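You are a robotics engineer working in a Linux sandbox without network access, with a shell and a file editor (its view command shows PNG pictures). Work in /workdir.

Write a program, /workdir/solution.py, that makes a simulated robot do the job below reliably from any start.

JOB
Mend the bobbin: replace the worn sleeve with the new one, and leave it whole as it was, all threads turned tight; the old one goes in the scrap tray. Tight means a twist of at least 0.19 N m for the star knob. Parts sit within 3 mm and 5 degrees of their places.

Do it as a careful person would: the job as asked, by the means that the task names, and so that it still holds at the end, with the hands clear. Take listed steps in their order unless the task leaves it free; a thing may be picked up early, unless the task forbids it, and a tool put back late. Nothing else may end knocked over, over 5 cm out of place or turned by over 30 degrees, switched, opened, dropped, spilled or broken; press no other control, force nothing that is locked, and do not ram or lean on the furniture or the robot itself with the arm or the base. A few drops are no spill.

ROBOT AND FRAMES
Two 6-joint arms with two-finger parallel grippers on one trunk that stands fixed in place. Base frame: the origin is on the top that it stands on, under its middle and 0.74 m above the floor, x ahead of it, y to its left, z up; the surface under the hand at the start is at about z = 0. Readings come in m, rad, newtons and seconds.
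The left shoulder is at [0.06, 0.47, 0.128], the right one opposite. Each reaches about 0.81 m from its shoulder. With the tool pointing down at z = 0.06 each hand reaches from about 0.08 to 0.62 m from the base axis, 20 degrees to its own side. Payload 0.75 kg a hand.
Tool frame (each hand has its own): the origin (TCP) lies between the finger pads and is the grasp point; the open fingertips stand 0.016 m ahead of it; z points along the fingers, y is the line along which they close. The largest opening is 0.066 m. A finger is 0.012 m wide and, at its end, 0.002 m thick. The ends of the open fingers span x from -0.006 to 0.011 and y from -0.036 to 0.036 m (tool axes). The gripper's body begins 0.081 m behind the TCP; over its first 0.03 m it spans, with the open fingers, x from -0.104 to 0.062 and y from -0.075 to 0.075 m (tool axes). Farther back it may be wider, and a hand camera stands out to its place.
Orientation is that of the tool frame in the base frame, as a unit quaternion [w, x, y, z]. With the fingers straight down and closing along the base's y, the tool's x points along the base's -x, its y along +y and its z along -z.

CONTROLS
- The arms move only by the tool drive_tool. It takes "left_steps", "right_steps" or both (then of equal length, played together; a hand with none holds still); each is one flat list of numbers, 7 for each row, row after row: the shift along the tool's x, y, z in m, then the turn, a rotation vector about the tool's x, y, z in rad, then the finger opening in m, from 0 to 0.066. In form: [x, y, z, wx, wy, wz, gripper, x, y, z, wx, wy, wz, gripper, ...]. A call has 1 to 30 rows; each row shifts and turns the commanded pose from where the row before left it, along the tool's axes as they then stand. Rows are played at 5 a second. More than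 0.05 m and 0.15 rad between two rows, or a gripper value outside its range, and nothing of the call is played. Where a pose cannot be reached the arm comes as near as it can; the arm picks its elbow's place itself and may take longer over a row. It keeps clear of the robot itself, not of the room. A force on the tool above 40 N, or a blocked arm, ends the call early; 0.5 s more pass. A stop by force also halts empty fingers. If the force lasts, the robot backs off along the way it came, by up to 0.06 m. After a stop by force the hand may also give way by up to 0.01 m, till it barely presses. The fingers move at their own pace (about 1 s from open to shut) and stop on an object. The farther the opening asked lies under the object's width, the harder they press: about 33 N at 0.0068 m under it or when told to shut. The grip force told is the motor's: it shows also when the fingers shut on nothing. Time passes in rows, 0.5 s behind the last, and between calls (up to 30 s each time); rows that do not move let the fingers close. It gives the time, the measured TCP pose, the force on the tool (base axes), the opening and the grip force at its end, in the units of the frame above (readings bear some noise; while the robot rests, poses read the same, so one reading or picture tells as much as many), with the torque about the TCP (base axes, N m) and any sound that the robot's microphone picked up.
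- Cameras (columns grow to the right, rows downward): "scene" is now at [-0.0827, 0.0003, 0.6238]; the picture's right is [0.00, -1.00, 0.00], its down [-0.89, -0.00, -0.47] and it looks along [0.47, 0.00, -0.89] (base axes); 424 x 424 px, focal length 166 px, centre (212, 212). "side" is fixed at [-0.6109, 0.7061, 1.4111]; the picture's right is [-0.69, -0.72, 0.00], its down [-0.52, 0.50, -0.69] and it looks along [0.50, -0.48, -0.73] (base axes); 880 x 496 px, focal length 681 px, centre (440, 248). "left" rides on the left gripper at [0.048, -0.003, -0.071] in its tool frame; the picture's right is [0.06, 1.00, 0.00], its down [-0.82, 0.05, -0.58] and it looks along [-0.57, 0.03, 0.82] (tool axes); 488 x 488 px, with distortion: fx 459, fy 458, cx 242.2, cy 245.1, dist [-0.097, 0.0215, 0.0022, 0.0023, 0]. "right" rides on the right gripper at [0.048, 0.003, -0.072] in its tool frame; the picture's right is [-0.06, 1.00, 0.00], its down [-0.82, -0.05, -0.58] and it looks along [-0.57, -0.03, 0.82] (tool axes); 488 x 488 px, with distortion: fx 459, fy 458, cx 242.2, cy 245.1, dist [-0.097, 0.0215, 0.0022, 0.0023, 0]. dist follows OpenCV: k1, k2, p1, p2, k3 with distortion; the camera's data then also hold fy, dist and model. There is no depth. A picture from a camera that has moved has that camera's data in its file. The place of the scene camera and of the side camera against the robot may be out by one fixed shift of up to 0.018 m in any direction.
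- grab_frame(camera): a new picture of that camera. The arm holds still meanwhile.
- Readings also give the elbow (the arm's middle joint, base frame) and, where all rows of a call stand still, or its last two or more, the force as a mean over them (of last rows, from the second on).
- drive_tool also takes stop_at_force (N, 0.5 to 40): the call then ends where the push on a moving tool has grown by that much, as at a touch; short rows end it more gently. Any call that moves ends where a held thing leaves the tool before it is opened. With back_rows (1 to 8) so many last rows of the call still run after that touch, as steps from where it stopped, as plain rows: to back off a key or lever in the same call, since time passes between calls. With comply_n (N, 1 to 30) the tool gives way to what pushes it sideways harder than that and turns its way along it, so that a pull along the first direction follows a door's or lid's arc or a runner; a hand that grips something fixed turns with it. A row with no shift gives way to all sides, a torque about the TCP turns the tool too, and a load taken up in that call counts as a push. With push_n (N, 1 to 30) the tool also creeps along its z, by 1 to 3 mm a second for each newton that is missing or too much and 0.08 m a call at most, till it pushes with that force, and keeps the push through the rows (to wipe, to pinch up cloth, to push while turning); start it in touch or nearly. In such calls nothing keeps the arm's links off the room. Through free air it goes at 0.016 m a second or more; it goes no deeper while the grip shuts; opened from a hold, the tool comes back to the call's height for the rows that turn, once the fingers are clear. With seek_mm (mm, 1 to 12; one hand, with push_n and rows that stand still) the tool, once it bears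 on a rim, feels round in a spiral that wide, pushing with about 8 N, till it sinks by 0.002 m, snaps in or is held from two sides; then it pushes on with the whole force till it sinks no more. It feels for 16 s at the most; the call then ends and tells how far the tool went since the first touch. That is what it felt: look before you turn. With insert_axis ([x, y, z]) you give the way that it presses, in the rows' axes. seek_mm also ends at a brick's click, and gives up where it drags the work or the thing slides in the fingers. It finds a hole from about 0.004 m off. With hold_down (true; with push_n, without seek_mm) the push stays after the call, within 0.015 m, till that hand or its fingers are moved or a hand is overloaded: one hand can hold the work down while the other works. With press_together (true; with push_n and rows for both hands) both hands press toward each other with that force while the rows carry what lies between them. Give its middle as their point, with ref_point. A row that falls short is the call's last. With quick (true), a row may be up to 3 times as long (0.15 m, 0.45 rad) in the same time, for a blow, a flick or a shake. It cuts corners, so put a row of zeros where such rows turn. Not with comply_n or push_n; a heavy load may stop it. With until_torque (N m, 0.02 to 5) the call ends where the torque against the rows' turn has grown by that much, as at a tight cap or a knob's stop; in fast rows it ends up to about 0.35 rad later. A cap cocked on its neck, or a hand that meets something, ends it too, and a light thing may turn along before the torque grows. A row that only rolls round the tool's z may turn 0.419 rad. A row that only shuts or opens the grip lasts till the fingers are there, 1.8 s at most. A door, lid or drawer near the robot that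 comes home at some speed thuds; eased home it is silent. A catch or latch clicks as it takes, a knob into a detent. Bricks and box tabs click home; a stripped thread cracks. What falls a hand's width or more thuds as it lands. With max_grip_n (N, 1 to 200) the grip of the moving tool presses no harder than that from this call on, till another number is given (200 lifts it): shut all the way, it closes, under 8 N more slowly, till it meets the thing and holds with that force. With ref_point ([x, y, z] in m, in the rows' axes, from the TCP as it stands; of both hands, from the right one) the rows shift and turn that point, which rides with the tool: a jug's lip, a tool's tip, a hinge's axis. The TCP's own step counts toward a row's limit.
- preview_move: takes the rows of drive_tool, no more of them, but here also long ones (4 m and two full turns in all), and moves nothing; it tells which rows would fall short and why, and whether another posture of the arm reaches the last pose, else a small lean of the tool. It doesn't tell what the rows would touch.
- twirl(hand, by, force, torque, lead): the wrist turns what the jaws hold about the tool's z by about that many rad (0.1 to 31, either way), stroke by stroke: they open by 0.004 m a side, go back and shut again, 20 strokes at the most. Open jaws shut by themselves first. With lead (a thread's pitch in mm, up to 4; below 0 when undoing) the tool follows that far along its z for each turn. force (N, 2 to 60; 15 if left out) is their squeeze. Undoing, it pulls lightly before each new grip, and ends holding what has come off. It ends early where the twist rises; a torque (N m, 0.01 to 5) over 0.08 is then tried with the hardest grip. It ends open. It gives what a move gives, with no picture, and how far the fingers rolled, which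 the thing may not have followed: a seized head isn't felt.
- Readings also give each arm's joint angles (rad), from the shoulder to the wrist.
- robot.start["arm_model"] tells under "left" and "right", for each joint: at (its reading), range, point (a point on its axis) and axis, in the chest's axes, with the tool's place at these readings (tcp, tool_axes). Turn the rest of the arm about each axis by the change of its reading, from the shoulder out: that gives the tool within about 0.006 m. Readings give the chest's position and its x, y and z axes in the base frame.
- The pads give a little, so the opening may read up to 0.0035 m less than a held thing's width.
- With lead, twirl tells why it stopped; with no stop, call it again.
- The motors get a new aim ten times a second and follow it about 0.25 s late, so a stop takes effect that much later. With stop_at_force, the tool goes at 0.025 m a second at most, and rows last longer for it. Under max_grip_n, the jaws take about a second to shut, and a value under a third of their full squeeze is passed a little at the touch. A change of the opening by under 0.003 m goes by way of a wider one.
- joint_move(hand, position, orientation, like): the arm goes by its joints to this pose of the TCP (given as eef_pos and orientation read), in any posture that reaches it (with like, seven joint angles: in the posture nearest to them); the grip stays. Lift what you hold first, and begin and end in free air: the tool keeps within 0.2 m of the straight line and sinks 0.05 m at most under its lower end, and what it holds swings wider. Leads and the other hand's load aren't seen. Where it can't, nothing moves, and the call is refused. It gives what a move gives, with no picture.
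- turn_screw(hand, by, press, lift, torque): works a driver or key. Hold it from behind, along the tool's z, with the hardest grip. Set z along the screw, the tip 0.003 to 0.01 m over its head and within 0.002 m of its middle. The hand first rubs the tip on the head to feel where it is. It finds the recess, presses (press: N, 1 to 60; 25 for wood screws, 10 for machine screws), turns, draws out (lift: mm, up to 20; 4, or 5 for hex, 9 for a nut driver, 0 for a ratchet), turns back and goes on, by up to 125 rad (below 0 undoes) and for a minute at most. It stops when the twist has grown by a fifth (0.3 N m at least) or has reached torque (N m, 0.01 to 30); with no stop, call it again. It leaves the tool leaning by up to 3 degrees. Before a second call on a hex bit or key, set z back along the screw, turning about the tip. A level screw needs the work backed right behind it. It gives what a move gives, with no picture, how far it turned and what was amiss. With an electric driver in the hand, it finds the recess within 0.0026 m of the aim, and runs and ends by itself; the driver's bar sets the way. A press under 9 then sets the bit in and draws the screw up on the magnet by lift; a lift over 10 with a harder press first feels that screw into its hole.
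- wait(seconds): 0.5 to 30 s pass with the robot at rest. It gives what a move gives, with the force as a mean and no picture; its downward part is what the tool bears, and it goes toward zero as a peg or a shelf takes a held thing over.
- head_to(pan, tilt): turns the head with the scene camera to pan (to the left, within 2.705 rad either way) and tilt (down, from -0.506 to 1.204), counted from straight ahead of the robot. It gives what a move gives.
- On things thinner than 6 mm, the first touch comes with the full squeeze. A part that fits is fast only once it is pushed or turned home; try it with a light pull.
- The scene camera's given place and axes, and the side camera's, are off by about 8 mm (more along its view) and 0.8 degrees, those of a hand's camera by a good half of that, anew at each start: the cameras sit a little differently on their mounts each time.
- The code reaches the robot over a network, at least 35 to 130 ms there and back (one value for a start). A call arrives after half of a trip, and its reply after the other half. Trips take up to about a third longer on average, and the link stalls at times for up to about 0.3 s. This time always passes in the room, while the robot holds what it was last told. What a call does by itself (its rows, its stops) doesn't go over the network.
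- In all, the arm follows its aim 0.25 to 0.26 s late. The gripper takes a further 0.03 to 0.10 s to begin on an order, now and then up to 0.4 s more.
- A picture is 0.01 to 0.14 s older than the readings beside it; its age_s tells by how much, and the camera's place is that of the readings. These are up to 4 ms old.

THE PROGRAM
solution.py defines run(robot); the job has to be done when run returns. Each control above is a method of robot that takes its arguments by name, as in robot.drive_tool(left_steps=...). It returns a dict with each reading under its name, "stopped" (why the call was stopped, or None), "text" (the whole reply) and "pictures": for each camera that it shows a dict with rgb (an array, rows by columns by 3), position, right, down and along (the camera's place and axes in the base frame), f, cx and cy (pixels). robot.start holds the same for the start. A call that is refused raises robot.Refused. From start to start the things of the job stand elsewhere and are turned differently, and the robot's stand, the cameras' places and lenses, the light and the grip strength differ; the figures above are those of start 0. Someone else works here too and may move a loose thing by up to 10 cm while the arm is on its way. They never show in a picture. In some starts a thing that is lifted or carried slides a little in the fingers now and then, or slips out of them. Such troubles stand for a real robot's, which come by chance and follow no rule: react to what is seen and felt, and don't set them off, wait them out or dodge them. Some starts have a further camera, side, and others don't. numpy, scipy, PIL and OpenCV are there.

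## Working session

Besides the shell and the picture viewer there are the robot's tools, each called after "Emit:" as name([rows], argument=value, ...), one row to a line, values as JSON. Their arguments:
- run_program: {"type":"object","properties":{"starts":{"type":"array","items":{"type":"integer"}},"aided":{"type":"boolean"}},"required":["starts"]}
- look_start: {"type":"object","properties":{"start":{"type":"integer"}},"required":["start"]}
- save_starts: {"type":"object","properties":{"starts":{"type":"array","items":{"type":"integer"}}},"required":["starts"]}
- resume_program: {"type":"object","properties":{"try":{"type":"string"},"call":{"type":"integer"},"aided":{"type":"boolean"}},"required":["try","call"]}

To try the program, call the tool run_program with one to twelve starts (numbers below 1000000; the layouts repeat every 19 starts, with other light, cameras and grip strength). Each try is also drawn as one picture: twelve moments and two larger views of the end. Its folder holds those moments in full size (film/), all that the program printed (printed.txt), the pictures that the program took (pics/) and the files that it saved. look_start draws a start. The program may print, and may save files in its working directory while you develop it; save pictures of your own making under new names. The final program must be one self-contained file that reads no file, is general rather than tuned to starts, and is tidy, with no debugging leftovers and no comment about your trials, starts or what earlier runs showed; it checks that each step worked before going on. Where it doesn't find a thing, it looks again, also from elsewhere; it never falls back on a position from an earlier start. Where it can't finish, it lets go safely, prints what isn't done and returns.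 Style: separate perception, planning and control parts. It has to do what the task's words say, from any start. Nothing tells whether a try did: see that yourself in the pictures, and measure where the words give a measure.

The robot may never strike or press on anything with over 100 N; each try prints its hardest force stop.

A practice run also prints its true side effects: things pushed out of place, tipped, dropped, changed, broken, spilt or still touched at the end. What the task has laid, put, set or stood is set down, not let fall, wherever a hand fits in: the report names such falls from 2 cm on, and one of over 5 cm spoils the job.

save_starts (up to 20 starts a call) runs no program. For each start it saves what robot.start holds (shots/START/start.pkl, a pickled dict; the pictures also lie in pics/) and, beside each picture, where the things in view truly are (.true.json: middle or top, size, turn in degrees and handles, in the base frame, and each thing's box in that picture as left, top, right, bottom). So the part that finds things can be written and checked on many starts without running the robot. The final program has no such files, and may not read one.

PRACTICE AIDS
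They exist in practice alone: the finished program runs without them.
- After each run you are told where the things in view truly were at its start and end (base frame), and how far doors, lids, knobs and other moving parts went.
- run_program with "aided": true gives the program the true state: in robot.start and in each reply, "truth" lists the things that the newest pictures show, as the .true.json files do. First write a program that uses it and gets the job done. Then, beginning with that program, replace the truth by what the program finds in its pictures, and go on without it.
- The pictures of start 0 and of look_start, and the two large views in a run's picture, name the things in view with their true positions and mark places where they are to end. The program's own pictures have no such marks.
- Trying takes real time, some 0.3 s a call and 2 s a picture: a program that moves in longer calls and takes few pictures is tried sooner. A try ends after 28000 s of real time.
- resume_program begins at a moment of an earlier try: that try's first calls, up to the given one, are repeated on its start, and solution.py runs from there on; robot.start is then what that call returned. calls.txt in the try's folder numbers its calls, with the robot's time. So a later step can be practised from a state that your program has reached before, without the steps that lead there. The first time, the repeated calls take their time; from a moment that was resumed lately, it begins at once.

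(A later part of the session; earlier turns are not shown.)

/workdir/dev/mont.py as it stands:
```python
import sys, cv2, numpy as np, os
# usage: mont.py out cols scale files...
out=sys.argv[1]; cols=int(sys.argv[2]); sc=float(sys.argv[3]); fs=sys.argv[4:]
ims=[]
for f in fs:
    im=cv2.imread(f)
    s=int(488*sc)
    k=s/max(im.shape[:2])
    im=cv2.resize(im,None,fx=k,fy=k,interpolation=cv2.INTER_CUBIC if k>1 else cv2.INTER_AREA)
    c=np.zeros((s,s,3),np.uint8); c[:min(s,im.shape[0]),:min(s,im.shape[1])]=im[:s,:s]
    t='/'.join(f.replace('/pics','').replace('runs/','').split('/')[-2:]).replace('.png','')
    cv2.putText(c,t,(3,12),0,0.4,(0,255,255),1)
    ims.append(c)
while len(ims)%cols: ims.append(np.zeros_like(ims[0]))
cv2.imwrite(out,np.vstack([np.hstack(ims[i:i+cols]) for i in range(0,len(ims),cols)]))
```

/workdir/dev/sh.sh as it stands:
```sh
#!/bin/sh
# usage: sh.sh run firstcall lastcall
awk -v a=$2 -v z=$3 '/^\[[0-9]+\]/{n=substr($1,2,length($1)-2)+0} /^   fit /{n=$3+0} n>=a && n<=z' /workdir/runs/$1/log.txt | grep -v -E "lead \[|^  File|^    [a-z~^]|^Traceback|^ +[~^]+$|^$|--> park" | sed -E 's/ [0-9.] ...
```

View /workdir/runs/017_start3/film.png

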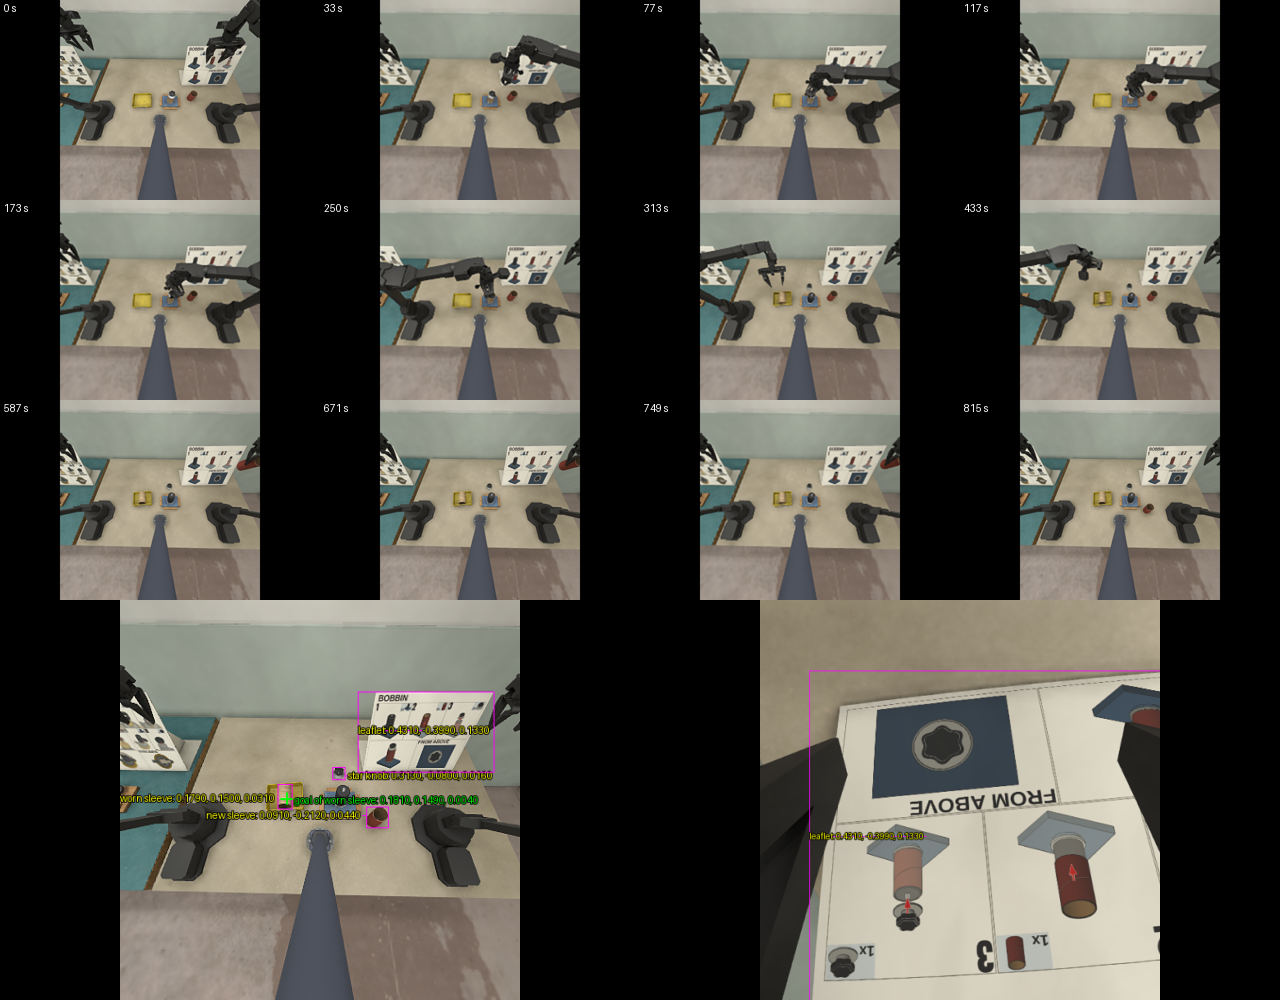

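```bash
cd /workdir; dev/sh.sh 017_start3 1 24; R=runs/017_start3/fit; ls $R | head -24 | grep jpg; ls $R | grep -E "^136.*jpg"; python3 dev/mont.py pics/m.png 3 0.85 $R/015_*.jpg $R/136_*.jpg; ls runs/017_start3/pics | head -20
```

```text
[1] t=1.9 left rows 5 sum [ -1.2 -0. -21.5] roll -0.00 g 0.066 -> [0.3973, 0.4707, 0.3183] j7 -0.003 F [-7.8, -0.3, -6.7] T [-0.01, -0.27, -0.04] op 0.0659 0.0 
--> travel [0.26 0.47 0.328]
[2] t=6.2 left rows 18 sum [141.9 -0.7 -10.4] roll -0.00 g 0.066 -> [0.2587, 0.4703, 0.3298] j7 -0.003 F [4.6, -0.3, 2.9] T [0.0, -0.2, 0.01] op 0.0659 0.1 
[3] joint_move {'hand': 'left', 'position': [0.25722358262859, 0.46973318205685743, 0.32968424415568165], 'orientation': [0.0030546144203925105, -0.0006169239394419024, 0.9999945375817904, 0.0011016089037493577], 'like': [0.002529
[4] t=10.0 left rows 3 sum [0. 0. 0.] roll 0.00 g 0.012 {'max_grip_n': 25} -> [0.2576, 0.4697, 0.3277] j7 -0.002 F [0.9, 0.1, 1.0] T [-0.01, 0.06, 0.0] op 0.0121 0.1 
 fit left 5 left 0.95 n=104 each [0.95] |u| 1.9 [-3.9 -4.4 0. ][ 0. -0.2 0.2]
[6] t=12.3 left rows 3 sum [0. 0. 0.] roll 0.00 g 0.066 {'max_grip_n': 25} -> [0.2575, 0.4697, 0.3276] j7 -0.002 F [0.2, -0.2, 1.5] T [-0.01, 0.03, -0.04] op 0.0657 0.1 
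 fit left 7 left 0.87 n=92 each [0.87] |u| 0.6 [ 0.2 -0. -0.6][ 0. -0. 0.2]
[8] t=14.1 right rows 4 sum [ -1.2 0.8 -16.5] roll -0.00 g 0.066 -> [0.2958, -0.2963, 0.3185] j7 0.635 F [-5.3, -2.6, -5.0] T [0.07, -0.17, -0.02] op 0.0659 0.1 
--> travel [ 0.26 -0.47 0.328]
[9] t=19.1 right rows 22 sum [ 40.5 -174.6 -10.1] roll -0.00 g 0.066 -> [0.2569, -0.4702, 0.3292] j7 -0.007 F [2.5, 0.8, 2.2] T [-0.09, 0.1, -0.03] op 0.0659 0.1 
[10] joint_move {'hand': 'right', 'position': [0.25630148045606005, -0.470319410177961, 0.3296149102918905], 'orientation': [0.0011146600620396008, -7.460331754807116e-05, 0.9999992836044519, 0.00042983470545029874], 'like': [-0.0
[11] t=22.6 right rows 3 sum [0. 0. 0.] roll 0.00 g 0.012 {'max_grip_n': 25} -> [0.2565, -0.4704, 0.3282] j7 -0.003 F [2.7, 0.1, 4.2] T [0.02, 0.2, -0.03] op 0.0124 0.1 
 fit right 12 right 0.74 n=104 each [0.74] |u| 2.4 [ 1.6 6.1 -6.3][-0.1 -0.1 -0.1]
[13] t=25.2 right rows 3 sum [0. 0. 0.] roll 0.00 g 0.066 {'max_grip_n': 25} -> [0.2564, -0.4704, 0.3282] j7 -0.003 F [-0.1, -0.6, -2.1] T [0.01, -0.19, -0.01] op 0.0658 0.1 
 fit right 14 right 0.95 n=78 each [0.95] |u| 2.4 [ 1.4 0. -3.2][-0. 0.1 -0. ]
--> spot stand
 fit scene 15 stand 0.36 n=157 each [0.36] |u| 1.2 [-29.4 -1.6 -3.9][-0.4 0.4 -0.2]
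 stand: [ 0.1594 -0.0752 0.0665] tilt 0.01 yaw 1 | true [0.165, -0.08, 0.067] tilt 0 yaw -90.0
<-- spot = True
--> spot tray
 fit scene 15 tray 0.79 n=104 each [0.79] |u| 0.6 [13.4 0.7 2.3][ 0.1 -0. 0.3]
 tray: [0.1862 0.1618 0.0175] tilt 0.00 yaw 4 
<-- spot = True
--> spot new
 fit scene 15 new 0.83 n=163 each [0.83] |u| 1.2 [ 23.9 -11.4 -2.3][0.1 0. 0.1]
 new: [ 0.2182 -0.2554 0.044 ] tilt 0.00 yaw 0 | true [0.2, -0.256, 0.044] tilt 0 yaw 153.0
<-- spot = True
=== end 01_survey_the_table cpu 1.9
=== checkpoint 02_unscrew_the_star_knob at call 15 t=25.2
--> reach 
--> study_bobbin right
--> travel [ 0.145 -0.103 0.215]
[16] t=33.2 right rows 30 sum [-150.7 313.9 88.8] roll -1.11 g 0.066 -> [0.2162, -0.1583, 0.2327] j7 0.002 F [-2.9, -6.4, -2.7] T [-0.21, 0.04, -0.02] op 0.0658 0.1 
[17] t=35.8 right rows 10 sum [-26.1 88.2 26.4] roll -0.24 g 0.066 -> [0.1445, -0.1031, 0.2078] j7 0.007 F [-1.7, -7.9, -2.7] T [-0.18, 0.14, 0.0] op 0.0658 0.0 
 fit right 18 stand+knob+worn 0.75 n=242 each [0.9, 0.69, 0.73] |u| 2.0 [ 10.1 -14.6 -2.3][-0.9 1.5 -3.6] [ 13.3 -12.7 -2.3][-0.9 1.5 -3.4] [ 11. -14.1 -2.3][-0.9 1.5 -3.6]
 fit right 18 stand+knob+worn 0.75 n=242 each [0.9, 0.69, 0.73] |u| 1.8 [ 10.1 -14.6 -2.4][-0.9 1.5 -3.6] [ 13.3 -12.7 -2.3][-0.9 1.5 -3.5] [ 11. -14.1 -2.3][-0.9 1.5 -3.6]
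 stand: [ 0.1621 -0.0792 0.0665] tilt 0.02 yaw -0 | true [0.165, -0.08, 0.067] tilt 0 yaw -90.0
 knob: [ 0.1622 -0.0792 0.135 ] tilt 0.04 yaw 0 | in stand: [ 0. -0. 119.] ax [ 0. -0. 1.] | true [0.165, -0.08, 0.135] tilt 0 yaw -90.0
 worn: [ 0.1622 -0.0792 0.074 ] tilt 0.00 yaw -0 | in stand: [ 0.1 0. 30. ] ax [-0. 0. 1.] | true [0.165, -0.08, 0.074] tilt 0 yaw -90.0
--> travel [ 0.192 -0.074 0.2 ]
[19] t=43.4 right rows 30 sum [ 14.7 -44.8 8.8] roll -1.93 g 0.066 -> [0.195, -0.0798, 0.1967] j7 -2.056 F [-3.4, -5.3, -1.5] T [-0.15, 0.08, 0.0] op 0.0658 0.0 
[20] t=44.4 right rows 2 sum [0. 0. 0.] roll 0.00 g 0.066 -> [0.1951, -0.0797, 0.1967] j7 -2.056 F [-2.5, -5.4, -1.5] T [-0.17, 0.08, 0.0] op 0.0658 0.0 
 fit right 21 stand+knob+worn 0.75 n=256 each [0.91, 0.65, 0.75] |u| 1.7 [-0.9 3.7 0.5][ 0.6 -0. -0.1] [-1. 2.4 0.6][ 0.6 -0. -0. ] [-1.1 3.3 0.5][ 0.6 0. -0.1]
 fit right 21 stand+knob+worn 0.76 n=256 each [0.91, 0.65, 0.75] |u| 1.2 [-0.9 3.7 0.6][ 0.6 -0. -0.1] [-1. 2.4 0.7][ 0.6 -0. -0.1] [-1. 3.3 0.6][ 0.6 0. -0.1]
 stand: [ 0.1632 -0.078 0.0664] tilt 0.01 yaw 2 | true [0.165, -0.08, 0.067] tilt 0 yaw -90.0
 knob: [ 0.1632 -0.0781 0.135 ] tilt 0.03 yaw 2 | in stand: [ 0. -0. 119.1] ax [ 0. -0. 1.] | true [0.165, -0.08, 0.135] tilt 0 yaw -90.0
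 worn: [ 0.1632 -0.078 0.074 ] tilt 0.01 yaw 2 | in stand: [ 0. 0. 30.] ax [-0. 0. 1.] | true [0.165, -0.08, 0.074] tilt 0 yaw -90.0
--> travel [ 0.14 -0.059 0.2 ]
[22] t=52.7 right rows 30 sum [-22.4 12.3 -25.8] roll 2.05 g 0.066 -> [0.1687, -0.0707, 0.2204] j7 0.065 F [2.2, 7.4, 2.7] T [-0.16, 0.09, 0.02] op 0.0658 0.1 
[23] t=59.4 right rows 30 sum [18.8 10.8 20.8] roll 1.98 g 0.066 -> [0.1435, -0.0643, 0.2013] j7 2.105 F [1.7, 8.4, 2.9] T [-0.15, 0.1, 0.03] op 0.0658 0.0 
[24] t=60.2 right rows 1 sum [0. 0. 0.] roll 0.00 g 0.066 -> [0.1434, -0.0644, 0.2013] j7 2.105 F [2.1, 8.6, 2.9] T [-0.16, 0.13, 0.02] op 0.0658 0.1 
005_001_left.jpg
007_002_left.jpg
012_003_right.jpg
014_004_right.jpg
015_005_stand.jpg
015_006_tray.jpg
015_007_new.jpg
018_008_stand+knob+worn.jpg
018_009_stand+knob+worn.jpg
021_010_stand+knob+worn.jpg
021_011_stand+knob+worn.jpg
025_012_stand+knob+worn.jpg
136_082_tray.jpg
136_083_tray.jpg
000_left.json
000_left.png
000_right.json
000_right.png
000_scene.json
000_scene.png
000_side.json
000_side.png
006_left.json
006_left.png
009_left.json
009_left.png
015_right.json
015_right.png
018_right.json
018_right.png
019_scene.json
019_scene.png
023_right.json
023_right.png
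```

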